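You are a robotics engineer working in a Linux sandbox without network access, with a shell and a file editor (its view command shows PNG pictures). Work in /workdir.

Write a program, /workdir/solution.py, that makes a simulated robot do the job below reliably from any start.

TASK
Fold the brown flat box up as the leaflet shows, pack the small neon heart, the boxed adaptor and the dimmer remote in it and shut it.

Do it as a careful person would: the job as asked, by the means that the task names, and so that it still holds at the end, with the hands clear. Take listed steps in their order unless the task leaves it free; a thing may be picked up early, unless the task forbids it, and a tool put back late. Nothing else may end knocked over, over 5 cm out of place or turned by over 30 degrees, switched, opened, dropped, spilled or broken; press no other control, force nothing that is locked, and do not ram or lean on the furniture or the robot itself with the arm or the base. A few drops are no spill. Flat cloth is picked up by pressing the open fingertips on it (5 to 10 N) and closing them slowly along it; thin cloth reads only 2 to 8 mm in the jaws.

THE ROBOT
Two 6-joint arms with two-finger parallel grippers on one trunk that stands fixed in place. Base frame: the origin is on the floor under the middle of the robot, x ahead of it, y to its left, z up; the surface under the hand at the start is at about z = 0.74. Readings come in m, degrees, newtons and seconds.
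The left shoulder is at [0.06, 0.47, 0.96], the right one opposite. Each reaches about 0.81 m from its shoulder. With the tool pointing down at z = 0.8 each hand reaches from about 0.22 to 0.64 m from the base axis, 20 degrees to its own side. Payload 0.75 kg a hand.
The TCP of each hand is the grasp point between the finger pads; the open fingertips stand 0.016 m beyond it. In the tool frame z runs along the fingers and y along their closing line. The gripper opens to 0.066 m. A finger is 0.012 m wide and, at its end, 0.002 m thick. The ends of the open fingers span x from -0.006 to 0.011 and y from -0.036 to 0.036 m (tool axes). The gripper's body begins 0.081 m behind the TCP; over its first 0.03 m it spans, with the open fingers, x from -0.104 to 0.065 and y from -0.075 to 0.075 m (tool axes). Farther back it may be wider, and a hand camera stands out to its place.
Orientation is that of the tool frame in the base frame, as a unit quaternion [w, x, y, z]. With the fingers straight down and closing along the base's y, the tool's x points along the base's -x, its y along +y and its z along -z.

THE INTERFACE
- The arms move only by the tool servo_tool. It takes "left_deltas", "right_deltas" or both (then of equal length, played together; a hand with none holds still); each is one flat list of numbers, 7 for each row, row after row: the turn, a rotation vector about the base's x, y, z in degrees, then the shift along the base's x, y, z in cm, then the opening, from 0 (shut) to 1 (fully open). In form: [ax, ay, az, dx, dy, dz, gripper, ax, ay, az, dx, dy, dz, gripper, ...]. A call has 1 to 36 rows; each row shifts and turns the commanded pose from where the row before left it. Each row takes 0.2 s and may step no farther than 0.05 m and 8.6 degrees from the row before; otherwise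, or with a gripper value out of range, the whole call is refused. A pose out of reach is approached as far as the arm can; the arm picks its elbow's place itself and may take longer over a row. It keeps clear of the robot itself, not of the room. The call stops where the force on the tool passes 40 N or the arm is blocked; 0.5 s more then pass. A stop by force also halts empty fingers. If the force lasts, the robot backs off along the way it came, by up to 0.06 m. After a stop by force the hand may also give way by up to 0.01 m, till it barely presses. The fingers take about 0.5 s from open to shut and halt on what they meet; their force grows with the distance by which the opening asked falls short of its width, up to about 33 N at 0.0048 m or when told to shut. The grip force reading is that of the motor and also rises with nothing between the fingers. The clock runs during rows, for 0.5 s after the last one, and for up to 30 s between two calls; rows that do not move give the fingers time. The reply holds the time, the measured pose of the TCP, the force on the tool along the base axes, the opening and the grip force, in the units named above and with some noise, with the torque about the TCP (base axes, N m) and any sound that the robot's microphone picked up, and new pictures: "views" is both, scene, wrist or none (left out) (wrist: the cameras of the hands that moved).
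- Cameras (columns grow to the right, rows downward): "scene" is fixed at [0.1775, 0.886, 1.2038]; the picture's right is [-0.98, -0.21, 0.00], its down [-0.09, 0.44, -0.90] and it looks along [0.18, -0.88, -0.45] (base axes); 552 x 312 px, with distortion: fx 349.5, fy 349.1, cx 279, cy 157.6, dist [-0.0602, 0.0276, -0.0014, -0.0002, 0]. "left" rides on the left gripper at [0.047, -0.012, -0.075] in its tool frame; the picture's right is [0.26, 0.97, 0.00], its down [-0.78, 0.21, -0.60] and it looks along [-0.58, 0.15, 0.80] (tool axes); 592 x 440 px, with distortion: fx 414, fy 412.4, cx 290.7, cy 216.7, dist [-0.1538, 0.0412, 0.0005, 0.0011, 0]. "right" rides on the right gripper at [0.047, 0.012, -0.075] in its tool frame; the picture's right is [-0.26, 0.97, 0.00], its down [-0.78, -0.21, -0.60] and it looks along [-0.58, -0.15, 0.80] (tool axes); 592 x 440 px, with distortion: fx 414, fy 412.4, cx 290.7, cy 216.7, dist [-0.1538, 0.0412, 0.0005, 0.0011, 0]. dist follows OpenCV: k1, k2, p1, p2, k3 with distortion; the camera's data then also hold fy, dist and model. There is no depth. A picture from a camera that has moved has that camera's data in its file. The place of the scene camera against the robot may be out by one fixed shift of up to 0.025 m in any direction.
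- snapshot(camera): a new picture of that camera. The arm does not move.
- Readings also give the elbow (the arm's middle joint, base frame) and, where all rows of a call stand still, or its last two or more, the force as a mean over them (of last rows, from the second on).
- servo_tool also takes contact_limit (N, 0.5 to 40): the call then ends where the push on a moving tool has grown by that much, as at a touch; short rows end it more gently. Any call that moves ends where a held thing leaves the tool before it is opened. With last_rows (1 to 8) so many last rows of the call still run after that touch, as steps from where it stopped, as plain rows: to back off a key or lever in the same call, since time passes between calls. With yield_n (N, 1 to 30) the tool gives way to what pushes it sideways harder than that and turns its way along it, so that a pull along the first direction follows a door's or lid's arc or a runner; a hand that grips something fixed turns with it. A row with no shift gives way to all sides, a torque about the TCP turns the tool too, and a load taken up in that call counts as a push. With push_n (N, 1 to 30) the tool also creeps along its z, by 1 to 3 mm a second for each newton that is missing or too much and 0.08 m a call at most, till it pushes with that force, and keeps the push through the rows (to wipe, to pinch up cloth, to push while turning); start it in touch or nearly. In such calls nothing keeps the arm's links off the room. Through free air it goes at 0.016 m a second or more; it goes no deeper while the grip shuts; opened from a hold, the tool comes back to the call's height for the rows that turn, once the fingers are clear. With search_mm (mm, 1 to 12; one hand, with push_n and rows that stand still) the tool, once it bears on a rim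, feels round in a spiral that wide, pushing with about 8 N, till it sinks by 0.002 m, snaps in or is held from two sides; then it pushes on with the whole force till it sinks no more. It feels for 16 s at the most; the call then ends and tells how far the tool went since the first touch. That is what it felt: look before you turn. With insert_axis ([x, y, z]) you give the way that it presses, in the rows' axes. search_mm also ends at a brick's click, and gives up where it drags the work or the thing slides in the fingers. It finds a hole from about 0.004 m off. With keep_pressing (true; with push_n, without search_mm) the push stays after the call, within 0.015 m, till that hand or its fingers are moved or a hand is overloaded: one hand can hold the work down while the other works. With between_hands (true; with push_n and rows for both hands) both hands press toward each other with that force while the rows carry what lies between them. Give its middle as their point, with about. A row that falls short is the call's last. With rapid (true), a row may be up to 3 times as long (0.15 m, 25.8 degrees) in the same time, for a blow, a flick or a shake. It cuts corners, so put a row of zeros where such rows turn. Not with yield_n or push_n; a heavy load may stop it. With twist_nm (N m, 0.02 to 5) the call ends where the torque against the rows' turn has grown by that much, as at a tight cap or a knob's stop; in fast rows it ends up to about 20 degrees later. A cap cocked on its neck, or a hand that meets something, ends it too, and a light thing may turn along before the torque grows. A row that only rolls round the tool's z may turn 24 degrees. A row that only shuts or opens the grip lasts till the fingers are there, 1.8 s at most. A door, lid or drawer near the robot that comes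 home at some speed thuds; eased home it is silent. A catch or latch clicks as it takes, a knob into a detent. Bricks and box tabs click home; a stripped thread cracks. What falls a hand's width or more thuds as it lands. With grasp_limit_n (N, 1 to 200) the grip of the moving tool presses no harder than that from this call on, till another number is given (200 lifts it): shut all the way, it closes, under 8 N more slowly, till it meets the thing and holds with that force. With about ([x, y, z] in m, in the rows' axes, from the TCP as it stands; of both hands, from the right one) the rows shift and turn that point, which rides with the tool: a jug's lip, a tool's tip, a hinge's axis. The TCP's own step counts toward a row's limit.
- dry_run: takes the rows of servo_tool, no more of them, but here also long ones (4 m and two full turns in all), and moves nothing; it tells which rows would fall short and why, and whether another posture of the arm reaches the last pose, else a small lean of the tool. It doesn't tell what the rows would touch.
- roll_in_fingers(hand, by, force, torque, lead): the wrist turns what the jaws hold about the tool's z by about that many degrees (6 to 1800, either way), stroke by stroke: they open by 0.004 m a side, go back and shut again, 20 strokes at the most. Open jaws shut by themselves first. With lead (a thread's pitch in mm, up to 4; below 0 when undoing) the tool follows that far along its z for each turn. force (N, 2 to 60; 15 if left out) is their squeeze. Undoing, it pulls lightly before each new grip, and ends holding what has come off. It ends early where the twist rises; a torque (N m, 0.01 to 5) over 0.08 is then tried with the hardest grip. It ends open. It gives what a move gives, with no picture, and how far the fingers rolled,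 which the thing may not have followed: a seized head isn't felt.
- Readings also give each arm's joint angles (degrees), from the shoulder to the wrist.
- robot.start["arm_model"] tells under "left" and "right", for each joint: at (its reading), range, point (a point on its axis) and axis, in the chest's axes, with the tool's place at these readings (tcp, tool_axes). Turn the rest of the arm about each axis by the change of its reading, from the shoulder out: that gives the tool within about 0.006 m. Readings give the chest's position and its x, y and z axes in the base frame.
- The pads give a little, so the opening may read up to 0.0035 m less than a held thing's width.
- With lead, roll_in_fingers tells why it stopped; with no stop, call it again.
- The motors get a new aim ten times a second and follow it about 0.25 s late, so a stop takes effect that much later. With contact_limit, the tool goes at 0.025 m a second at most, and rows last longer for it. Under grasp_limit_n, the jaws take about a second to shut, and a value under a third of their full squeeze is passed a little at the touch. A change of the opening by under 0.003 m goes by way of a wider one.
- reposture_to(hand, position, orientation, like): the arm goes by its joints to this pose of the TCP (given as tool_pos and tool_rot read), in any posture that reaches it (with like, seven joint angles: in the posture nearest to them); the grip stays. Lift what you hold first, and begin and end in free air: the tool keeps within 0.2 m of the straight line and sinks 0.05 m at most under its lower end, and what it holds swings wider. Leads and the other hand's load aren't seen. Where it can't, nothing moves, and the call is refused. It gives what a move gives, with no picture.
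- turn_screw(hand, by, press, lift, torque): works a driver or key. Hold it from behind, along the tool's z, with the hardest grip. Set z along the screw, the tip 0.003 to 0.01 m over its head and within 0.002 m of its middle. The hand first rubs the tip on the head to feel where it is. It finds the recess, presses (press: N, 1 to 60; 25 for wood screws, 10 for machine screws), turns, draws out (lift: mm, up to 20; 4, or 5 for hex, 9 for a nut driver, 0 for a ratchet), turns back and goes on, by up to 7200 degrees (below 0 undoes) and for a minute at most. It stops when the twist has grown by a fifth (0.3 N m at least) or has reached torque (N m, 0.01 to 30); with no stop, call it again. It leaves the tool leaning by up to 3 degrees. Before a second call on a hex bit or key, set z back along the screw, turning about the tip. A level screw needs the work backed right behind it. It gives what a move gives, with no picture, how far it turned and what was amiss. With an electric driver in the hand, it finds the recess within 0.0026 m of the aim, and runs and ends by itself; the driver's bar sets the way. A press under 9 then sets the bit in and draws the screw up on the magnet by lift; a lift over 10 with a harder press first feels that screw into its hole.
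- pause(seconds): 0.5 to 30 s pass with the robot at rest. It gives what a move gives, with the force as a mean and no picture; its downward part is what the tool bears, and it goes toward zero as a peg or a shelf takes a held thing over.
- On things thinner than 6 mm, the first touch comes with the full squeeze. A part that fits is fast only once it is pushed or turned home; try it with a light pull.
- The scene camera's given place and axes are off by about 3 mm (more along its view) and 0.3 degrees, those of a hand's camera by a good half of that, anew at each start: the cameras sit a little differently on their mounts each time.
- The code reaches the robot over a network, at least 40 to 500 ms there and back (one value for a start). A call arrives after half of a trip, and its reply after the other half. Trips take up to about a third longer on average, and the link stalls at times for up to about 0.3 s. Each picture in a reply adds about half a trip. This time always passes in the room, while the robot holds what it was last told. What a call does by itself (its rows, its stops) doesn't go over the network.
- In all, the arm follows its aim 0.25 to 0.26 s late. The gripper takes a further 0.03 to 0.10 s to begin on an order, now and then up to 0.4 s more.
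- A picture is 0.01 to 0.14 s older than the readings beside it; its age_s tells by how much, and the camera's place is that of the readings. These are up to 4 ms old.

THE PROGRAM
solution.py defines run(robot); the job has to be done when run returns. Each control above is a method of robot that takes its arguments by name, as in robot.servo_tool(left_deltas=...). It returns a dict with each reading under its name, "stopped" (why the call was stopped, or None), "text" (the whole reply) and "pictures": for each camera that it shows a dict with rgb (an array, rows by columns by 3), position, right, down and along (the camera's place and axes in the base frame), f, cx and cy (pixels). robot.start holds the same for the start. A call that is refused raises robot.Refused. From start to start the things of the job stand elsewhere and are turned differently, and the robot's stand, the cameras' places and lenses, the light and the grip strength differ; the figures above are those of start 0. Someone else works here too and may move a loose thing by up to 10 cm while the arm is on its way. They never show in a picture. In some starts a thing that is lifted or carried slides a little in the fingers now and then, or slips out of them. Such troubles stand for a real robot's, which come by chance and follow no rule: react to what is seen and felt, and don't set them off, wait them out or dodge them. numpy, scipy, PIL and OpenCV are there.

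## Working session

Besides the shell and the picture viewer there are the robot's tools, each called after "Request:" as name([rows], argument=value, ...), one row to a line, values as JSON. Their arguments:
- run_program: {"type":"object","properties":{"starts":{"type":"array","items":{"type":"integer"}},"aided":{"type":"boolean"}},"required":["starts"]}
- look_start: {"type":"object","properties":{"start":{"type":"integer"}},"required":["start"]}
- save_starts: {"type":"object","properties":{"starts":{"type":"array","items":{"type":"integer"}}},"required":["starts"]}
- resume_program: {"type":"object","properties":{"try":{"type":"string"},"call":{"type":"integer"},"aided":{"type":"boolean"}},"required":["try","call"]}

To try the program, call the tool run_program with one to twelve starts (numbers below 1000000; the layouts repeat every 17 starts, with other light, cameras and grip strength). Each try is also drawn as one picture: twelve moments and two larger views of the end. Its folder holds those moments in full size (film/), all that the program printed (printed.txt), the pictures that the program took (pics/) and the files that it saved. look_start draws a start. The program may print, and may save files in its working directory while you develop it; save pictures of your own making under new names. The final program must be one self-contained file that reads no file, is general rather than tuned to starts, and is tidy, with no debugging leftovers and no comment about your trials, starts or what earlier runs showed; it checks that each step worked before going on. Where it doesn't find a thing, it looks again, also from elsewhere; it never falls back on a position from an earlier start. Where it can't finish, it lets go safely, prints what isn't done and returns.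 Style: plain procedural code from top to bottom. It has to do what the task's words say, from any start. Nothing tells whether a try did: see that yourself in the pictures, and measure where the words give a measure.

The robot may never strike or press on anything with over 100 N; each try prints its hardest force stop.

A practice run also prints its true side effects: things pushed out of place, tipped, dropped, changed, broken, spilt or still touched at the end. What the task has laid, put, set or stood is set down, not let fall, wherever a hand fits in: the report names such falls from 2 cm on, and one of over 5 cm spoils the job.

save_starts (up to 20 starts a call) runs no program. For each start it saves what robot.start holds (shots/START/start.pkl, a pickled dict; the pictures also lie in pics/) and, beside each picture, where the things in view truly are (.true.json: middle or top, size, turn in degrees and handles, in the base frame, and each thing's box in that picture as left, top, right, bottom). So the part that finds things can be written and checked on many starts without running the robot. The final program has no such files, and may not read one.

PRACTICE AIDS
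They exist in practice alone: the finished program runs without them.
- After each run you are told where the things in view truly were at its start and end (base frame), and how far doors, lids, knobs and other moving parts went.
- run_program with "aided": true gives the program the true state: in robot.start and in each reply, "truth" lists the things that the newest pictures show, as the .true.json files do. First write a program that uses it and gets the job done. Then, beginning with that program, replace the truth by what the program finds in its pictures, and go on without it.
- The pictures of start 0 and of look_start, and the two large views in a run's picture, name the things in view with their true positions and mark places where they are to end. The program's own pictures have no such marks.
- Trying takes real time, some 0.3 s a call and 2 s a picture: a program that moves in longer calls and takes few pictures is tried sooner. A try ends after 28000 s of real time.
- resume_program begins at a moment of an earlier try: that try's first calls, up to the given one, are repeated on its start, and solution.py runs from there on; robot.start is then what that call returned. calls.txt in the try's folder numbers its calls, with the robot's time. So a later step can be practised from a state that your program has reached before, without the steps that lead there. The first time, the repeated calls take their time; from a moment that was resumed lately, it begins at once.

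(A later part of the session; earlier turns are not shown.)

```bash
cd /workdir; cat src/55_items.py src/60_pack.py src/70_shut.py src/90_run.py
```

```text
# ---------------------------------------------------------------- seeing the things to pack
# Each thing: its length, width and height (mm), the height that the fingertips aim for beside it, the height
# and hue (degrees) of the pattern on its top, and the place and heading that it is to have in the box.

THINGS = {
    'neon heart': {'size': (75, 58, 10), 'grip': -3, 'top': 14, 'hue': -33, 'goal': (-33, 38), 'heading': 90},
    'boxed adaptor': {'size': (78, 46, 24), 'grip': 4, 'top': 24, 'hue': -147, 'goal': (40, 2), 'heading': 90},
    'dimmer remote': {'size': (62, 34, 14), 'grip': 2, 'top': 15, 'hue': 183, 'goal': (-36, -31), 'heading': 0}}
HEART = [(2, -24), (24, -2), (28, 5), (27, 12), (22, 19), (15, 21), (9, 18), (2, 11)]


def make_pattern(name):
    """Weights for colour and for dark print, at 2 px per mm, that sum to 1 over the thing's top seen from above."""
    colour, ink = np.zeros((2, 241, 241), 'f4')

    def pixel(x, y):
        return round(120 + 2 * x), round(120 + 2 * y)

    def patch(image, x0, y0, x1, y1, weight):
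        cv2.rectangle(image, pixel(x0, y0), pixel(x1, y1), weight, -1)

    if name == 'neon heart':
        patch(colour, -40, -32, 40, 32, -0.5)
        cv2.polylines(colour, [np.array([pixel(s * x, y) for x, y in HEART]) for s in (1, -1)], False, 1, 15)
    elif name == 'boxed adaptor':
        patch(colour, -52, -23, 52, 30, -1)
        patch(colour, -39, 9, 39, 23, 1)
        patch(colour, -36, 13, 6, 19, 0.5)
        patch(ink, -36, -9, 34, 7, -0.4)
        patch(ink, -36, -4, 34, 2, 1)
    else:
        patch(colour, -38, -24, 38, 24, -0.25)
        patch(colour, -31, -17, 31, 17, 1)
        for x in (-16.5, 16.5):
            cv2.circle(colour, pixel(x, 0), 19, -2, -1)
    share = 0.3 if ink.any() else 0
    return np.dstack([(1 - share) * colour / colour[colour > 0].sum(), share * ink / max(1, ink[ink > 0].sum())])


PATTERNS = {name: make_pattern(name) for name in THINGS}


def thing_evidence(picture, name):
    """For each pixel how far it has the colour of a thing's pattern, and how far it is dark print."""
    light = np.log(picture['colour'] + 0.08)
    colour = light @ np.exp(1j * np.radians(np.array([0, 120, 240]) - THINGS[name]['hue']))
    match = np.clip((np.abs(colour) - 0.24) / 0.12, 0, 1) * np.clip((22 - np.abs(np.angle(colour, deg=True))) / 6, 0, 1)
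    ink = np.clip(cv2.morphologyEx(light.mean(2), cv2.MORPH_BLACKHAT, np.ones((15, 15))) / 0.2, 0, 1)
    return np.dstack([match, ink]) * picture['free'][..., None]


def best_match(picture, name, evidence, middle, reach, cell, yaws):
    """The score, place and yaw at which a thing's pattern fits best within reach (m) of a place."""
    half, margin = round(reach / cell), round(0.055 / cell)
    corner = middle - (half + margin) * cell
    above = from_above(picture, evidence, corner, cell, (2 * (half + margin) + 1,) * 2, THINGS[name]['top'] * MM)
    scale = 0.5 * MM / cell
    pattern, best = cv2.GaussianBlur(PATTERNS[name], (0, 0), 0.5 / scale) / scale ** 2, (-1,)
    for yaw in yaws:
        warp = cv2.getRotationMatrix2D((120, 120), -yaw, scale) + [[0, 0, margin - 120]]
        scores = cv2.matchTemplate(above, cv2.warpAffine(pattern, warp, (2 * margin + 1,) * 2), cv2.TM_CCORR)
        _, score, _, where = cv2.minMaxLoc(scores)
        best = max(best, (score, *(middle + (np.array(where) - half) * cell), yaw))
    return best[0], np.array(best[1:3]), best[3]


def outline(name, place, yaw, height=0):
    """The corners of a thing, so many mm over the table."""
    corners = np.array([(1, 1, 0), (-1, 1, 0), (-1, -1, 0), (1, -1, 0)]) * THINGS[name]['size'] * MM / 2
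    return np.r_[place[:2], W['x'][3] + height * MM] + corners @ turn(UP, yaw).T


def spot(picture, name, middle=(0.42, -0.03), reach=0.36):
    """The place on the table and the yaw of a thing that is wholly in a picture, or None."""
    evidence = thing_evidence(picture, name)
    _, place, yaw = best_match(picture, name, evidence, np.array(middle[:2]), reach, 2.5 * MM, range(0, 360, 6))
    score, place, yaw = best_match(picture, name, evidence, place, 4 * MM, 0.5 * MM, yaw + np.arange(-5., 6))
    pixels, seen = project(picture, *camera_pose(picture, W['x'])[:2], outline(name, place, yaw, THINGS[name]['top']))
    whole = seen.all() and sample(picture['free'], pixels).sum() > 2
    debug_spot(name, score, whole, place, yaw)
    return (np.r_[place, W['x'][3]], yaw) if score > 0.55 and whole else None


# ---------------------------------------------------------------- packing

SEARCH_VIEWS = [(0.44, -0.36, 120), (0.44, -0.24, 60), (0.26, -0.36, 90), (0.38, -0.18, 60), (0.34, -0.14, 90),
                (0.26, -0.42, 90), (0.5, -0.42, 60), (0.26, -0.12, 0), (0.32, -0.42, 120)]  # x, y and heading
INSIDE_VIEWS = [(-15, -100, 180, DOWN, (-1, 0, 0))] + TRAY_VIEWS
HAND_CORNERS = np.array([(65, 0, -98), (-104, 0, -98), (0, 75, -98), (0, -75, -98)]) * MM  # from the fingers' ends
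PLATFORM = (0.187, 0.86)  # the hand has to keep ahead of the robot's platform, or above it
TABLE_CORNER, TABLE_CELL, TABLE_SHAPE = np.array([0.1, -0.5]), 0.003, (250, 250)


def slanted(heading, tilt, roll=1):
    """Tool axes with level jaws and the fingers tilted towards a heading; with roll 1 the camera is underneath."""
    ahead = np.array([cos(heading), sin(heading), 0])
    return tool_axes(ahead * sin(tilt) + DOWN * cos(tilt), roll * np.cross(UP, ahead))


def bearing(place):
    x, y, _ = place - W['right']['points'][0]
    return np.degrees(np.arctan2(y, x))


def viewpoint(place, axes, distance, **options):
    """A waypoint from which the right camera sees a place between the fingers."""
    return stop(place + axes @ [0.03, 0, -distance * MM], axes, 66, **options)


def can_follow(stops):
    """Whether the right hand can follow a path from a view of its start, with some reach to spare."""
    stops = [viewpoint(stops[0]['place'], stops[0]['axes'], 75), *stops]
    corners = np.vstack([point['place'] + HAND_CORNERS @ point['axes'].T for point in stops])
    q = posture('right', stops[0])
    if q is None or np.any((corners[:, 0] < PLATFORM[0]) & (corners[:, 2] < PLATFORM[1])):
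        return False
    try:
        for point in stops:
            q = straight('right', q, point, 1)[-1]
            if q[2] < np.radians(34) or np.abs(q[3]) > 1.7 or np.abs(q[5]) > 2.95:
                return False
    except Trouble:
        return False
    return True


def search_pictures():
    make_way_for('right')
    for x, y, heading in SEARCH_VIEWS:
        go('right', stop([x, y, 1.07], slanted(heading, 0), 66, swing=True), grasp_limit_n=200)
        yield take_picture('right')


def find_thing(name):
    """A thing's place and yaw. It is looked for in the box first, then all over the table."""
    seen = spot(look_at_place(LAST_PLACE, 'right', INSIDE_VIEWS), name, at(0, 0, 0), 0.08)
    if seen and in_tray(seen[0]):
        return seen
    for picture in search_pictures():
        seen = spot(picture, name)
        if seen:
            return seen
    raise Trouble(f'the {name} cannot be found')


def look_closely(name, place, yaw, axes):
    """Measure a thing's place from just above it, with the hand turned as it will work on it, and correct its yaw."""
    top = place + UP * THINGS[name]['top'] * MM
    go('right', viewpoint(top, axes, 130, swing=True), viewpoint(top, axes, 60))
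    seen = spot(take_picture('right'), name, place, 0.04)
    if not seen or abs(sin(seen[1] - yaw)) > 0.3:
        raise Trouble(f'the {name} is not where it was')
    return seen[0], yaw + (seen[1] - yaw + 90) % 180 - 90


def in_tray(place):
    return np.all(np.abs(in_box(place)[:2]) < (96, 82))


def lies_inside(name, place, yaw):
    """Whether a thing lies in the box, clear of where the lid's wings and flap go."""
    u, v, _ = in_box(outline(name, place, yaw)).T
    return np.abs(u).max() < 88 and v.min() > -62 and v.max() < 86


def grips(place, yaw, tilts):
    """The headings, tilts and rolls with which the jaws would lie across a thing, the best first."""
    ahead = bearing(place) + (yaw - bearing(place) + 90) % 180 - 90
    return [(heading, tilt, roll) for roll in (1, -1) for heading in (ahead, ahead + 180) for tilt in tilts]


def goal_of(name):
    return at(*THINGS[name]['goal'], CARD), np.degrees(W['x'][2]) + THINGS[name]['heading']


def way_in(name, place, heading, tilt, roll):
    """The path that takes a thing over the front wall to its place in the box, or None."""
    goal, yaw = goal_of(name)
    turned = (yaw - heading + 180) % 360 - 180
    for degrees in (turned, turned - np.copysign(360, turned)):
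        path = [stop(place + (goal - place) * t + UP * height * MM, slanted(heading + degrees * t, tilt, roll))
                for t, height in ((0, 0), (0, 80), (0.25, 84), (0.5, 84), (0.75, 84), (1, 77), (1, -3))]
        if can_follow(path):
            return path
    return None


def grip_for_packing(name, place, yaw, spare):
    """The best grip that would still do if the thing lay so many mm farther off, or None."""
    farther = place + np.array([cos(bearing(place)), sin(bearing(place)), 0]) * spare * MM
    return next((grip for grip in grips(place, yaw, (14, 25, 31))
                 if way_in(name, place, *grip) and way_in(name, farther, *grip)), None)


def holds(name):
    debug_note('jaws', width('right'))
    if not -6 < width('right') - THINGS[name]['size'][1] < 3:
        raise Trouble(f'the {name} is not in the hand')


def grasp(name, place, axes):
    _, breadth, height = THINGS[name]['size']
    settle('right', stop(place + UP * (height + 16) * MM, axes, min(66, breadth + 16), speed=80), 1.2)
    enter('right', stop(place + UP * THINGS[name]['grip'] * MM, axes, speed=40), within=10)
    set_jaws('right', 0, grasp_limit_n=24)
    holds(name)


def let_go():
    stay('right')
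    place, axes = tip_pose('right')
    set_jaws('right', min(66, width('right') + 8), grasp_limit_n=200)
    go('right', stop(place + UP * 0.025, axes, speed=60), stop(place + UP * 0.085, axes))


def put_in(name, place, yaw, grip):
    heading, tilt, roll = grip
    place, true_yaw = look_closely(name, place, yaw, slanted(*grip))
    path = way_in(name, place, heading + true_yaw - yaw, tilt, roll)
    if not path:
        raise Trouble(f'the {name} is out of reach')
    grasp(name, place, path[0]['axes'])
    go('right', *path[1:-1])
    holds(name)
    work('right', dict(path[-1], speed=50))
    if miss('right', path[-1])[2] > 33:
        go('right', *path[-2:0:-1])
        work('right', dict(path[0], speed=50))
    debug_note('down', miss('right', path[-1]), width('right'))
    let_go()


def free_shifts(name, place, yaw):
    """Ways to slide a thing, sorted by how little else lies on them or beside the thing at their ends."""
    bare = np.zeros(TABLE_SHAPE, 'f4')
    for _, picture in zip(range(5), search_pictures()):
        colour = picture['colour']
        plain = (colour.min(2) > 0.45) & (colour.max(2) < 1.18 * colour.min(2)) & (picture['free'] > 0)
        bare = np.maximum(bare, from_above(picture, cv2.erode(plain.astype('u1'), np.ones((7, 7))),
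                                           TABLE_CORNER, TABLE_CELL, TABLE_SHAPE))

    def covered(*shapes):
        mask = np.zeros(TABLE_SHAPE, 'f4')
        for corners in shapes:
            cells = np.round((corners[:, :2] - TABLE_CORNER) / TABLE_CELL).astype('i4')
            cv2.fillConvexPoly(mask, cv2.convexHull(cells), 1)
        return mask

    corners = outline(name, place, yaw)
    fingers = place + np.array([(15, 58, 0), (-15, 58, 0), (-15, -58, 0), (15, -58, 0)]) * MM @ turn(UP, yaw).T
    clutter = (1 - bare) * (1 - cv2.dilate(covered(corners), np.ones((7, 7))))
    shifts = [np.array([cos(a), sin(a), 0]) * far * MM for a in range(0, 360, 15) for far in range(40, 221, 20)]
    return sorted(shifts, key=lambda shift: np.sum(clutter * covered(np.vstack([corners, corners + shift]), fingers + shift))
                  + 400 * np.linalg.norm(shift))


def slide(name, place, yaw, shifts):
    """Slide a thing by the first of some shifts that the hand can make, with closed fingertips on its middle."""
    height = UP * THINGS[name]['size'][2] * MM
    for shift in shifts:
        for heading, tilt in [(yaw + 90, 0), (yaw - 90, 0)] + [(bearing(place), tilt) for tilt in (12, 24, 34, 42, -20)]:
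            axes = slanted(heading, tilt)
            if can_follow([stop(place + height, axes), stop(place + height + shift, axes)]):
                if not in_tray(place):
                    place = look_closely(name, place, yaw, axes)[0]
                begin = press_on('right', place + height, axes, 7, 2, height=110 if in_tray(place) else 35)
                debug_note('slide', shift / MM, tilt, (begin - place) / MM)
                work('right', stop(begin + shift, axes, speed=50, press=DOWN * 8 + 2 * unit(shift)))
                lift_off('right', height=70)
                return
    raise Trouble(f'the {name} cannot be reached')


def pack(name):
    """Lay a thing in the box. Where the jaws cannot take it as it lies, slide it to a better place first."""
    failures = 0
    for _ in range(10):
        try:
            place, yaw = find_thing(name)
            if lies_inside(name, place, yaw):
                return
            grip = grip_for_packing(name, place, yaw, 8)
            if in_tray(place):
                slide(name, place, yaw, [(goal_of(name)[0] - place) * [part, part, 0] for part in (1, 0.6)])
            elif grip and failures < 2:
                put_in(name, place, yaw, grip)
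            else:
                failures, shifts = 0, free_shifts(name, place, yaw)
                slide(name, place, yaw, (shift for shift in shifts if grip_for_packing(name, place + shift * 0.9, yaw, 18)))
        except Trouble as trouble:
            print('Once more, because', trouble)
            failures += 1
            clear_hands()
    raise Trouble(f'the {name} is not packed')


def check_contents():
    for name in THINGS:
        pack(name)


# ---------------------------------------------------------------- shutting

SHUT_VIEWS = [(-60, -140, 190, (0, 0.3, -1), (-1, 1, 0)), (-20, -130, 220, (0.4, 0, -1), (-1, 0, 0)),
              (-50, -170, 210, (0.4, 0.6, -1), (-1, 1, 0))]
LOW_VIEWS = [(-40, -130, 110, (0, 1, -1), (-1, 1, 0)), (-60, -120, 150, (0, 0.3, -1), (-1, 1, 0))] + SHUT_VIEWS


def behind(v, w=50, tilt=43, **options):
    """A waypoint for the left hand's lower fingertip behind the back wall; the upper one then leans on the lid."""
    return box_stop(0, v, w, (0, -sin(tilt), -cos(tilt)), (0, cos(tilt), -sin(tilt)), gap=66, side=33, **options)


def stand_back_wall():
    """With the right hand against the front wall, push the back wall upright and keep it so."""
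    def block(v, w, **options):
        return box_stop(0, v, w, (0, 1, -1), gap=66, **options)

    look('right', TRAY_VIEWS)
    go('left', behind(310, 130, 58, swing=True), behind(290, 60, 58))
    go('right', block(-125, 95, swing=True), block(-95, 42, speed=60))
    work('right', block(-86, 42, speed=20))
    work('left', behind(200, 44, 58, speed=80), behind(130, speed=60), behind(83, speed=30, press=along(0, -1, 0) * 3))
    wait(5)
    debug_tell('behind')
    go('right', block(-115, 60, speed=60), block(-170, 170))
    expect('back', 89, 3)
    expect('lid', 50, 15)
    shaken('flap')


def on_lid(lid, tilt, **options):
    """A waypoint for the right hand's farther fingertip on the lid, near its flap."""
    place = on(folded({'back': 90, 'lid': lid}), 'lid', 0, 258, 0)
    return stop(place, tool_axes(along(0, sin(tilt), -cos(tilt)), along(*LENGTHWISE)), 32, side=16, **options)


def tuck_flap():
    """Bend the flap in with one finger while the other brings the lid down, till the flap is behind the front wall."""
    def on_flap(lid, flap, tilt, gap, away=0, beyond=0, **options):
        place = on(folded({'back': 90, 'lid': lid, 'flap': flap}), 'flap', 0, 315.5, -away) + beyond * MM * along(0, 1, 0)
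        return stop(place, tool_axes(along(0, sin(tilt), -cos(tilt)), along(*LENGTHWISE)), gap, side=-gap / 2, **options)

    lid, flap = angle('lid'), angle('flap')
    go('right', on_flap(lid, flap, 30, 50, 40, swing=True))
    settle('right', on_flap(lid, flap, 30, 50, 15), 2)
    work('right', on_flap(lid + 1, flap, 30, 50, speed=30),
         *[on_flap(lid + (60 - lid) * t, flap + (112 - flap) * t, 30 + 12 * t, 50 - 18 * t, beyond=11 * t, speed=30)
           for t in np.linspace(0, 1, 6)[1:]])
    debug_tell('bent')
    work('right', on_flap(68, 112, 43, 32, beyond=11, speed=40), on_flap(83, 110, 44, 32, beyond=11, speed=40))
    debug_tell('in')
    work('right', on_lid(85, 25, speed=30), on_lid(85, 8, speed=30))
    debug_tell('let')


def press_lid(seconds):
    work('right', on_lid(92, 8, speed=25), on_lid(92, 8, speed=25, press=DOWN * 8))
    wait(seconds)
    lift_off('right')


def look_at_lid():
    expect('lid', 72, 14)
    expect('flap', 70, 22)
    look('right', LOW_VIEWS)


def is_shut():
    return angle('back') > 80 and angle('lid') > 84


def shut_box():
    shaken('back', 'lid', 'flap', by=15 if angle('back') > 60 else 4)
    look('left', LID_VIEWS, 'back', 'lid')
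    if is_shut():
        return
    if strayed(LAST_PLACE):
        move_box(LAST_PLACE)
    stand_back_wall()
    for _ in range(4):
        look('right', SHUT_VIEWS, 'lid', 'flap')
        tuck_flap()
        press_lid(0.5)
        look_at_lid()
        if angle('lid') > 76:
            break
    else:
        raise Trouble('the flap does not go in')
    go('right', on_lid(60, 8, swing=True))
    press_lid(4)
    go('left', behind(110, 60), behind(150, 140))
    wait(3)
    shaken('back')
    look_at_lid()
    if not is_shut():
        raise Trouble('the lid does not stay shut')


# ---------------------------------------------------------------- the job

def find_box():
    find_blank()
    drag_blank()
    calibrate('left', LEFT_CALIBRATION)


def calibrate_right():
    move_box(SECOND_PLACE)
    park('left')
    calibrate('right', RIGHT_CALIBRATION)
    park('right')


STEPS = [
    ('finding the flat box', find_box),
    ('folding up the far side', fold_side, 1),
    ('folding up the near side', fold_side, -1),
    ('checking the right arm against the box', calibrate_right),
    ('folding in the far front ear', fold_ear, 1, -1),
    ('folding in the near front ear', fold_ear, -1, -1),
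    ('raising the front wall', raise_front),
    ('locking the front wall', lock_front),
    ('folding in the far back ear', fold_ear, 1, 1),
    ('folding in the near back ear', fold_ear, -1, 1),
    ('raising the back wall', raise_back),
    ('folding the far wing', fold_wing, 1),
    ('folding the near wing', fold_wing, -1),
    ('folding the flap', fold_flap),
    *[('packing the ' + name, pack, name) for name in THINGS],
    ('checking the contents', check_contents),
    ('shutting the box', shut_box)]


def run(robot):
    W.update(robot=robot, reading=robot.start, clicks=0)
    set_up_estimate()
    set_up_arms(robot.start)
    done = 0
    try:
        for _, step, *arguments in STEPS:
            attempt(step, *arguments)
            done += 1
        print('The box is folded, packed and shut.')
    except (Trouble, robot.Refused) as trouble:
        print(f'Stopped, because {trouble}. Not done:', ', '.join(step[0] for step in STEPS[done:]))
    try:
        clear_hands()
    except (Trouble, robot.Refused) as trouble:
        print('Not done: taking the hands clear, because', trouble)
```

```bash
cd /workdir; cat dev/build.py dev/debug.py dev/k3.py dev/x4.py; cat dev/sm dev/lg
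```

```text
"""build.py main.py [checkpoint.pkl | pic_NNN.pkl ...]: dev build of solution.py"""
import sys, glob, base64, zlib, pickle
t = ''.join(open(f).read() for f in sorted(glob.glob('src/[1-9]*.py'))).split('def run(')[0] + open('dev/debug.py').read()
states = []
for f in sys.argv[2:]:
    c = pickle.load(open(f, 'rb'))
    s, n = (c['W'], int(f.split('_')[-1][:-4])) if isinstance(c, dict) else c
    states.append((s, n)); print(f.split('/')[1], 'resume at call', n)
t += 'RESUME = %r\n' % (base64.b64encode(zlib.compress(pickle.dumps(states))).decode() if states else None)
t += open(sys.argv[1]).read()
open('solution.py', 'w').write(t); compile(t, 's', 'exec')


import pickle, base64, zlib, time
np.set_printoptions(precision=1, suppress=True, linewidth=200)
DBG = {'calls': 0, 'truth': {}, 'truth_now': {}, 'loud': False, 'notes': [], 'fits': []}
SHORT = {'left side': 'side-', 'right side': 'side+', 'front wall': 'front', 'back wall': 'back', 'wall top': 'top', 'inner wall': 'inner',
         'left front ear': 'front ear-', 'right front ear': 'front ear+', 'left back ear': 'back ear-', 'right back ear': 'back ear+',
         'lid': 'lid', 'lid flap': 'flap', 'left lid wing': 'wing-', 'right lid wing': 'wing+'}


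def wrap(robot):
    def proxy(name):
        def call(**k):
            if name != 'dry_run':
                DBG['calls'] += 1
            r = getattr(robot, name)(**k)
            if 'truth' in r:
                DBG['truth_now'] = things(r)
                DBG['truth'].update(things(r))
            return r
        return staticmethod(call)
    if 'truth' in robot.start:
        DBG['truth'].update(things(robot.start))
    return type('R', (), dict({n: proxy(n) for n in ('servo_tool', 'snapshot', 'pause', 'dry_run', 'reposture_to')}, start=robot.start, Refused=robot.Refused))


def things(r):
    t = r['truth']
    t = t['things'] if isinstance(t, dict) else t
    return {SHORT.get(a['name'].replace('brown flat box ', ''), a['name']): a for a in t}


def log(*a, **k):
    with open('log.txt', 'a') as f:
        print(*a, file=f, **k)


def debug_note(*a):
    DBG['notes'] += ['%.1f' % v if isinstance(v, float) else str(v) for v in a]


def flush():
    if DBG['notes']: log('   ', *DBG['notes'])
    DBG['notes'] = []


def debug_call(h):
    r = W['reading']
    p, A = tip_pose(h)
    g, B, _ = forward(h, W[h]['goal'] + W['x'][ZEROS[h]])
    R = box_frame()[1].T
    s = '#%d t%.0f %s %s e%s F%s w%.1f N%.0f' % (DBG['calls'], r['clock'], h[0], in_box(p), R @ (p - g - B @ TIP) * 1000, (R @ r[h + '_force']).round(0), width(h), r[h + '_finger_force'])
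    extra = ' '.join(l for l in r['text'].split('\n') if not l.startswith(('left_', 'right_', 'clock', 'chest', 'head', 'left joints', 'right joints')))
    s += ' ' + re.sub(r'stops so far: \d+, the hardest at \d+ N', '', extra)
    with open('moves.txt', 'a') as f:
        print(s, file=f)
    if DBG['loud'] or r['stopped'] or 'heard' in r['text'] or 'out of reach' in r['text']:
        flush(); log(s[:260])


def state():
    return {k: v if k != 'reading' else {a: b for a, b in v.items() if a != 'pictures'} for k, v in W.items() if k != 'robot'}


def debug_picture(picture):
    with open('pic_%03d.pkl' % DBG['calls'], 'wb') as f:
        pickle.dump(dict(picture=picture, W=state(), truth=DBG['truth_now']), f)


def short(k):
    return k.replace('ont ear', 'e').replace('ack ear', 'e')


def tell(tag='', cam='scene'):
    if not DBG['truth']: return
    r = W['robot'].snapshot(camera=cam); count_clicks(r); flush()
    if 'heard' in r['text']: log('HEARD in snapshot')
    t = DBG['truth_now']; b = t.get('brown flat box')
    log('T%d' % DBG['calls'], tag, b and (*b['centre'], b['yaw'], b['tilt']), ' '.join('%s=%.0f' % (short(k), v['now']) for k, v in sorted(t.items()) if abs(v.get('now', 0)) > 2))


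def debug_look(names):
    flush(); t = DBG['truth_now']; b = t.get('brown flat box'); x = W['x']
    s = 'L%d t%.0f (%.3f %.3f %.0f)' % (DBG['calls'], W['reading']['clock'], x[0], x[1], np.degrees(x[2]))
    if b: s += ' e(%.0f %.0f %.0f)' % ((x[0] - b['centre'][0]) * 1000, (x[1] - b['centre'][1]) * 1000, np.degrees(x[2]) - b['yaw'])
    for k in CREASES:
        if k in names or k in t and abs(t[k]['now'] - angle(k)) > 5:
            s += ' %s=%.0f' % (short(k), angle(k)) + ('/%.0f' % t[k]['now'] if k in t else '')
    log(s, *DBG['fits']); DBG['fits'] = []


def checkpoint(tag):
    flush(); log('== %s %d t%.0f' % (tag, DBG['calls'], W['reading']['clock']), end=' ')
    with open('ck_%s.pkl' % tag, 'wb') as f:
        pickle.dump((state(), DBG['calls']), f)


def restore(robot):
    far = lambda s: abs(s[0]['reading']['clock'] - robot.start.get('clock', 0)) * 0.001 + sum(np.linalg.norm(np.subtract(s[0]['reading'][h + '_tool_pos'], robot.start.get(h + '_tool_pos', 0))) for h in HANDS)
    old, DBG['calls'] = min(pickle.loads(zlib.decompress(base64.b64decode(RESUME))), key=far)
    W.update(old); W['robot'] = wrap(robot); DBG['truth'] = {'x': 0} if 'truth' in robot.start else {}


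def debug_fit(picture, n, share, x):
    DBG['fits'].append('%s%d:%.2f' % (picture['hand'][0], n, share))


_print = print
def print(*a, file=None, **k):
    if file is None: flush(); log('!!%d' % DBG['calls'], *a, *DBG['fits']); DBG['fits'] = []
    _print(*a, file=file, **k)


def begin(robot):
    if RESUME: return restore(robot)
    W.update(robot=wrap(robot), reading=robot.start, clicks=0)
    set_up_estimate(); set_up_arms(robot.start)


debug_tell = tell


def debug_spot(name, score, whole, place, yaw):
    t = [v for k, v in DBG['truth_now'].items() if name in k]
    if score < 0.3: return
    s = 'S%d %s %.2f%s (%.3f %.3f %.0f)' % (DBG['calls'], name[-6:], score, 'W' if whole else '', *place, yaw)
    if t: s += ' e(%.0f %.0f %.0f)' % (*((place - t[0]['centre'][:2]) * 1000), (yaw - t[0]['yaw'] + 90) % 180 - 90)
    flush(); log(s)
import traceback
def run(robot):
    begin(robot)
    try:
        for n, (text, step, *arguments) in enumerate(STEPS):
            if n >= W.get('step', 0):
                W['step'] = n; checkpoint('%02d' % n); log('>>', text)
                attempt(step, *arguments)
        W['step'] = 99; checkpoint('99'); log('DONE')
    except Trouble as t: print('gave up', t)
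    except Exception: print(traceback.format_exc()[-700:])
    try: clear_hands()
    except Trouble as t: print('not clear', t)
    tell('end')
def run(robot):
    begin(robot)
    for n in range(W['step'], 13):
        text, step, *arguments = STEPS[n]
        W['step'] = n; checkpoint('%02d' % n); log('>>', text)
        attempt(step, *arguments); tell('done')
    checkpoint('13')
#!/bin/bash
# sm run: only what is unusual, per start
for d in $(ls -d runs/$1 2>/dev/null || ls -d runs/$1*); do echo "--- $d"; awk '/^== /{step=$2; next} /^!!|^#|^T[0-9]+ end|HEARD/{ if ($0 ~ /click, click|held thing left/) next; print step, $0 }' $d/log.txt | sed 's/approached as far as the arm can//; s/(the readings are from after the stop)//; s/the commanded pose is now the measured one//; s/Once more, because//; s/hand out of reach, : //' | cut -c1-${3:-170} | head -${2:-14}; done
#!/bin/bash
# lg run [from-pattern] [lines]
for d in $(ls -d runs/$1 2>/dev/null || ls -d runs/$1*); do echo "--- $d"; sed -n "/${2:-.}/,\$p" $d/log.txt | sed 's/approached as far as the arm can//; s/(the readings are from after the stop)//; s/the commanded pose is now the measured one//; s/Once more, because//' | cut -c1-${4:-200} | head -${3:-70}; done
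```

```bash
cd /workdir; dev/lg 078_start39 "== 04" 80 260; ls runs/078_start39 | head -30; ls runs/078_start39/film
```

```text
--- runs/078_start39
== 04 161 t275 >> folding in the far front ear
L163 t278 (0.366 0.233 0) l106:0.99
    jaws 2.2 jaws 2.2
== 05 177 t319 >> folding in the near front ear
L182 t329 (0.367 0.231 0) l134:1.00
    jaws 2.2 jaws 2.2
== 06 196 t365 >> raising the front wall
L201 t375 (0.366 0.230 0) l117:0.99
    jaws 2.2 jaws 1.9
L216 t414 (0.363 0.237 2) front=51 top=35 r167:0.78 r130:0.99
!!216  the front wall does not stay bent
L224 t428 (0.366 0.235 2) l102:0.98
    jaws 2.2
L236 t464 (0.369 0.239 3) front=51 top=46 r175:0.99
== 07 236 t464 >> locking the front wall
L239 t471 (0.371 0.240 3) l94:0.98
    jaws 2.2
L246 t491 (0.358 0.088 2) l93:0.98
    jaws 2.2
L251 t504 (0.357 0.086 2) r104:0.98
#256 t516 r [  9.7 -74.3  15.2] e[-0.2  4.5 -1.9] F[2. 2. 0.] w26.7 N4 stopped in row 1 (right hand): the held thing left the tool; 
    jaws 22.4 jaws 21.9 jaws 20.3 jaws 20.0 jaws 19.7 jaws 18.9 jaws 18.1
!!263  the inner wall does not come down
L275 t549 (0.356 0.078 2) l82:0.98 l156:1.00
    jaws 2.2
L280 t561 (0.355 0.072 2) r93:0.99
    jaws 37.0 jaws 34.0 jaws 31.3 jaws 8.6 jaws 8.6 jaws 8.6
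!!317  the tabs do not click home
L331 t655 (0.350 0.070 1) l96:0.96 l100:0.94 l131:1.00
    jaws 1.9
L338 t669 (0.354 0.086 -1) l75:0.85 l75:0.85 l76:0.84
    jaws 1.9
L343 t683 (0.352 0.080 0) r79:0.90 r79:0.90 r79:0.90
    jaws 8.6 jaws 8.6 jaws 8.6
!!377  the tabs do not click home
L391 t775 (0.348 0.075 0) l105:1.00 l102:0.93 l130:1.00
    jaws 1.9
L396 t783 (0.345 0.071 1) r83:0.93
    jaws 8.6 jaws 8.4 jaws 8.6
!!430 gave up the tabs do not click home
calls.txt
ck_00.pkl
ck_01.pkl
ck_02.pkl
ck_03.pkl
ck_04.pkl
ck_05.pkl
ck_06.pkl
ck_07.pkl
film
film.png
log.txt
moves.txt
pic_003.pkl
pic_005.pkl
pic_007.pkl
pic_009.pkl
pic_011.pkl
pic_013.pkl
pic_015.pkl
pic_017.pkl
pic_019.pkl
pic_021.pkl
pic_023.pkl
pic_037.pkl
pic_055.pkl
pic_070.pkl
pic_080.pkl
pic_082.pkl
pic_084.pkl
00_0s.png
01_36s.png
02_72s.png
03_104s.png
04_147s.png
05_207s.png
06_263s.png
07_371s.png
08_511s.png
09_634s.png
10_743s.png
11_862s.png
```

```bash
cd /workdir; awk '{n=substr($1,2)+0} n>=250 && n<=345' runs/078_start39/moves.txt | cut -c1-150; ls runs/078_start39/pics | sed -n 25,80p | tr '\n' ' '
```

```text
#250 t504 r [ -70.  -110.2  152.4] e[-0.  -0.2 -7.6] F[-2. -1.  1.] w65.9 N0 
#252 t506 r [   7.  -180.3   79.7] e[-3.  -1.3  0.5] F[-2. -3.  1.] w59.9 N0 
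#253 t511 r [ 14.  -67.5  44.7] e[ 4.  -5.7 -3.4] F[-3. -6.  4.] w54.0 N0 
#254 t514 r [  8.3 -70.7  17.2] e[-1.7 -1.7 -4.1] F[-1.  2.  5.] w38.9 N2 
#255 t515 r [  9.1 -74.4  14.5] e[-0.9  0.1 -2.1] F[ 5.  8. -1.] w25.4 N2 
#256 t516 r [  9.7 -74.3  15.2] e[-0.2  4.5 -1.9] F[2. 2. 0.] w26.7 N4 stopped in row 1 (right hand): the held thing left the tool; the commanded pose
#257 t517 r [  7.3 -77.5  15.4] e[-2.7  1.4 -1.7] F[ 2.  4. -2.] w22.4 N19 
#258 t519 r [  7.6 -78.2  17.2] e[-2.4  0.6  0.1] F[-1. -0. -0.] w21.9 N19 
#259 t520 r [  9.3 -78.5  18.4] e[-0.7  0.3  1.2] F[1. 1. 0.] w20.3 N20 
#260 t522 r [ 10.2 -78.7  18.8] e[0.3 0.1 1.7] F[2. 2. 0.] w20.0 N19 
#261 t524 r [ 10.4 -79.4  19.1] e[ 0.4 -0.6  1.9] F[-1. -2. -1.] w19.7 N19 
#262 t526 r [ 11.2 -79.4  18.9] e[ 1.2 -0.6  1.7] F[ 4.  6. -1.] w18.9 N20 
#263 t528 r [ 11.1 -80.1  19.3] e[ 1.1 -1.2  2.2] F[3. 2. 0.] w18.1 N19 
#264 t529 l [-96.4  45.7  22.5] e[-0.4  0.4 -0. ] F[-1.  2.  0.] w16.2 N0 
#265 t531 l [-95.7  43.6 107. ] e[ 0.1 -1.9  4.5] F[-0. -0. -3.] w16.2 N0 
#266 t534 l [-16.  336.1 244.2] e[-0.4  1.2  3.8] F[ 2. -1.  1.] w65.9 N0 
#267 t536 r [  9.6 -81.6  22. ] e[-1.5 -1.6  2.3] F[-2. -1. -1.] w28.6 N3 
#268 t538 r [ 13.4 -79.7  97.8] e[ 1.8  3.  -2. ] F[ 0.  0. -3.] w30.8 N1 
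#269 t539 r [ 14.1 -79.  100.4] e[0.6 0.7 2.6] F[ 3.  5. -2.] w44.6 N0 
#270 t541 r [ 14.3 -81.5 198.9] e[-0.4  1.1  1.2] F[-6. -6. -1.] w44.6 N0 
#271 t544 r [ -35.4 -332.5  253. ] e[ 3.5  2.2 12.6] F[3. 3. 1.] w65.6 N0 
#272 t547 l [-79.2  39.1 133.6] e[-1.2 -0.9 -6.4] F[-2.  3.  0.] w65.9 N0 
#274 t549 l [-26.2  59.6 220.6] e[ 1.8 -0.4  0.6] F[-0. -1. -1.] w65.9 N0 
#276 t556 l [-101.1   49.1   68.2] e[-1.6  4.1 -1.8] F[ 0. -0.  2.] w40.8 N0 
#277 t558 l [-100.7   45.    22. ] e[-1.2  0.   0. ] F[ 0. -1.  2.] w40.8 N0 
#278 t559 l [-97.5  42.8  22.1] e[-1.  -2.2  0.1] F[-2.  2. -0.] w2.2 N20 
#279 t561 r [ -71.  -112.4  152.1] e[-1.  -2.4 -8. ] F[-2. -3.  0.] w65.6 N0 
#281 t564 r [   7.6 -128.1   53.6] e[-2.4  1.6  0.6] F[-3. -1.  2.] w65.6 N0 
#282 t569 r [ 12.7 -67.9  43.3] e[ 2.7 -6.1 -4.8] F[-2. -4.  4.] w54.3 N1 
#283 t572 r [ 13.3 -63.6  36.6] e[ 3.3  5.4 15.2] F[-0.  2. 18.] w45.6 N15 
#284 t573 r [ 13.2 -64.4  36.3] e[ 3.2 10.1 19.8] F[3. 8. 9.] w40.8 N20 
#285 t574 r [ 12.3 -66.5  36.1] e[ 2.3 12.3 19. ] F[4. 7. 8.] w37.0 N20 
#286 t576 r [ 12.4 -67.5  36. ] e[ 2.4 11.3 18.8] F[ 3.  6. 10.] w34.0 N18 
#287 t577 r [ 12.4 -68.8  35.8] e[ 2.4 10.  18.7] F[ 1.  5. 11.] w31.3 N16 
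#288 t578 r [ 12.7 -77.1  30.2] e[ 2.7  1.7 13.1] F[-1. -1.  4.] w8.6 N20 
#290 t582 r [ 12.3 -78.1  29.8] e[-0.3 -0.9 -0.4] F[4. 7. 3.] w9.2 N6 
#292 t586 r [ 11.1 -79.8  26.5] e[-1.5 -2.6 -3.7] F[3. 6. 5.] w9.5 N5 
#294 t589 r [ 10.2 -80.9  25.5] e[-2.5 -3.7 -4.7] F[1. 6. 7.] w9.7 N6 
#296 t592 r [  7.7 -83.   19.6] e[ -4.9  -5.7 -10.6] F[1. 6. 6.] w9.7 N5 
#298 t596 r [  5.1 -82.3  10.2] e[-4.9 -3.5 -7. ] F[-1. -2.  1.] w8.6 N20 
#300 t600 r [  5.2 -82.1   8.5] e[-0.2  0.  -1.7] F[2. 1. 8.] w8.9 N7 
#302 t603 r [  2.8 -83.1   2.9] e[-2.6 -0.9 -7.3] F[3. 5. 8.] w9.2 N6 
#304 t606 r [  2.8 -83.2   2.8] e[-2.6 -1.  -7.4] F[ 4.  6. 14.] w9.2 N5 
#306 t609 r [  2.7 -83.3   2.8] e[-2.7 -1.1 -7.4] F[ 4.  5. 16.] w9.2 N5 
#308 t613 r [  6.1 -81.6  10.6] e[-3.9 -2.8 -6.6] F[-2. -1. -1.] w8.6 N20 
#310 t617 r [  6.3 -82.3  10. ] e[-0.4 -0.6 -1.5] F[ 2.  6. -1.] w9.2 N6 
#312 t620 r [  5.1 -83.1   8.6] e[-1.6 -1.4 -2.9] F[1. 4. 4.] w9.2 N6 
#314 t623 r [  5.  -83.2   8.5] e[-1.7 -1.6 -3. ] F[2. 5. 8.] w9.2 N6 
#316 t626 r [  4.4 -84.    6.4] e[-2.3 -2.4 -5.1] F[1. 6. 7.] w9.2 N6 
#318 t629 l [-93.3  43.3  22.7] e[ 0.4 -1.3  0.5] F[-1.  2.  2.] w16.2 N0 
#319 t631 l [-92.4  41.9 105.1] e[ 1.2 -3.2  2.9] F[-0.  0. -2.] w16.2 N0 
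#320 t634 l [-14.2 348.  244.9] e[-1.7 -0.2  4.6] F[ 2.  0. -1.] w65.6 N0 
#321 t636 r [  5.2 -89.6   3.3] e[ 1.9 -2.4  0.3] F[ 1.  3. -1.] w22.7 N0 
#322 t638 r [  4.6 -91.1  78.5] e[ 0.3 -3.  -4.5] F[-1.  1. -2.] w22.7 N0 
#323 t639 r [  4.5 -91.3  79.9] e[-0.2 -0.3  1.4] F[-1. -1. -2.] w36.7 N0 
#324 t641 r [  7.6 -89.3 178.2] e[ 1.4  1.7 -0.3] F[ 0.  1. -3.] w36.7 N0 
#325 t643 r [ -32.5 -320.   252.3] e[ 3.6  1.4 11.9] F[2. 3. 1.] w65.9 N0 
#326 t647 l [-79.1  39.2 132.5] e[-1.1 -0.8 -7.5] F[-2.  3. -0.] w65.6 N0 
#328 t649 l [-25.5  60.7 222.8] e[2.5 0.7 2.8] F[-0.  0. -1.] w65.6 N0 
#330 t655 l [-60.  -37.4 194.8] e[ 0.   2.6 -5.2] F[-1.  5. -1.] w65.6 N0 
#332 t658 l [-97.5   1.5  70.2] e[-2.4  1.5  0.2] F[ 0. -0.  1.] w40.0 N0 
#333 t660 l [-95.9   0.3  21.5] e[-0.8  0.3 -0.5] F[ 1. -1.  1.] w40.0 N0 
#334 t661 l [-95.8   0.7  21. ] e[ 0.7  0.7 -1. ] F[ 2. -2.  1.] w1.9 N20 
#335 t662 l [-92.   19.6  22.6] e[-0.2 -1.4  1.6] F[ 2. -3. -2.] w1.9 N20 
#336 t664 l [-93.8  -4.6 136.5] e[ 2.2 -3.9  3.9] F[-0. -1. -1.] w30.0 N0 
#337 t669 l [-79.9  42.3 140.4] e[-1.9  2.3  0.4] F[ 2. -3. -1.] w65.9 N0 
#339 t678 l [-98.1  44.1  66.6] e[-2.9 -0.9 -3.4] F[ 0. -1.  2.] w39.7 N0 
#340 t679 l [-93.   47.4  22.8] e[2.2 2.4 0.8] F[ 0. -1. -0.] w39.7 N0 
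#341 t681 l [-93.1  47.4  22.3] e[3.4 2.4 0.3] F[1. 1. 0.] w1.9 N20 
#342 t683 r [ -74.  -112.6  151.8] e[-4.  -2.6 -8.2] F[-1. -3. -0.] w65.9 N0 
#344 t687 r [   9.3 -128.    53.6] e[-0.7  1.7  0.6] F[-2. -2.  2.] w65.9 N0 
#345 t692 r [  8.7 -69.   38.3] e[-1.3 -7.1 -9.9] F[-3. -5.  1.] w54.3 N0 
027_left.json 027_left.png 029_left.json 029_left.png 046_left.json 046_left.png 069_left.json 069_left.png 088_left.json 088_left.png 101_left.json 101_left.png 104_left.json 104_left.png 106_left.json 106_left.png 125_left.json 125_left.png 145_left.json 145_left.png 159_left.json 159_left.png 171_left.json 171_left.png 173_left.json 173_left.png 181_left.json 181_left.png 185_right.json 185_right.png 187_right.json 187_right.png 189_right.json 189_right.png 192_right.json 192_right.png 194_right.json 194_right.png 198_left.json 198_left.png 220_left.json 220_left.png 241_left.json 241_left.png 258_right.json 258_right.png 266_left.json 266_left.png 280_right.json 280_right.png 283_left.json 283_left.png 291_left.json 291_left.png 296_right.json 296_right.png 
```

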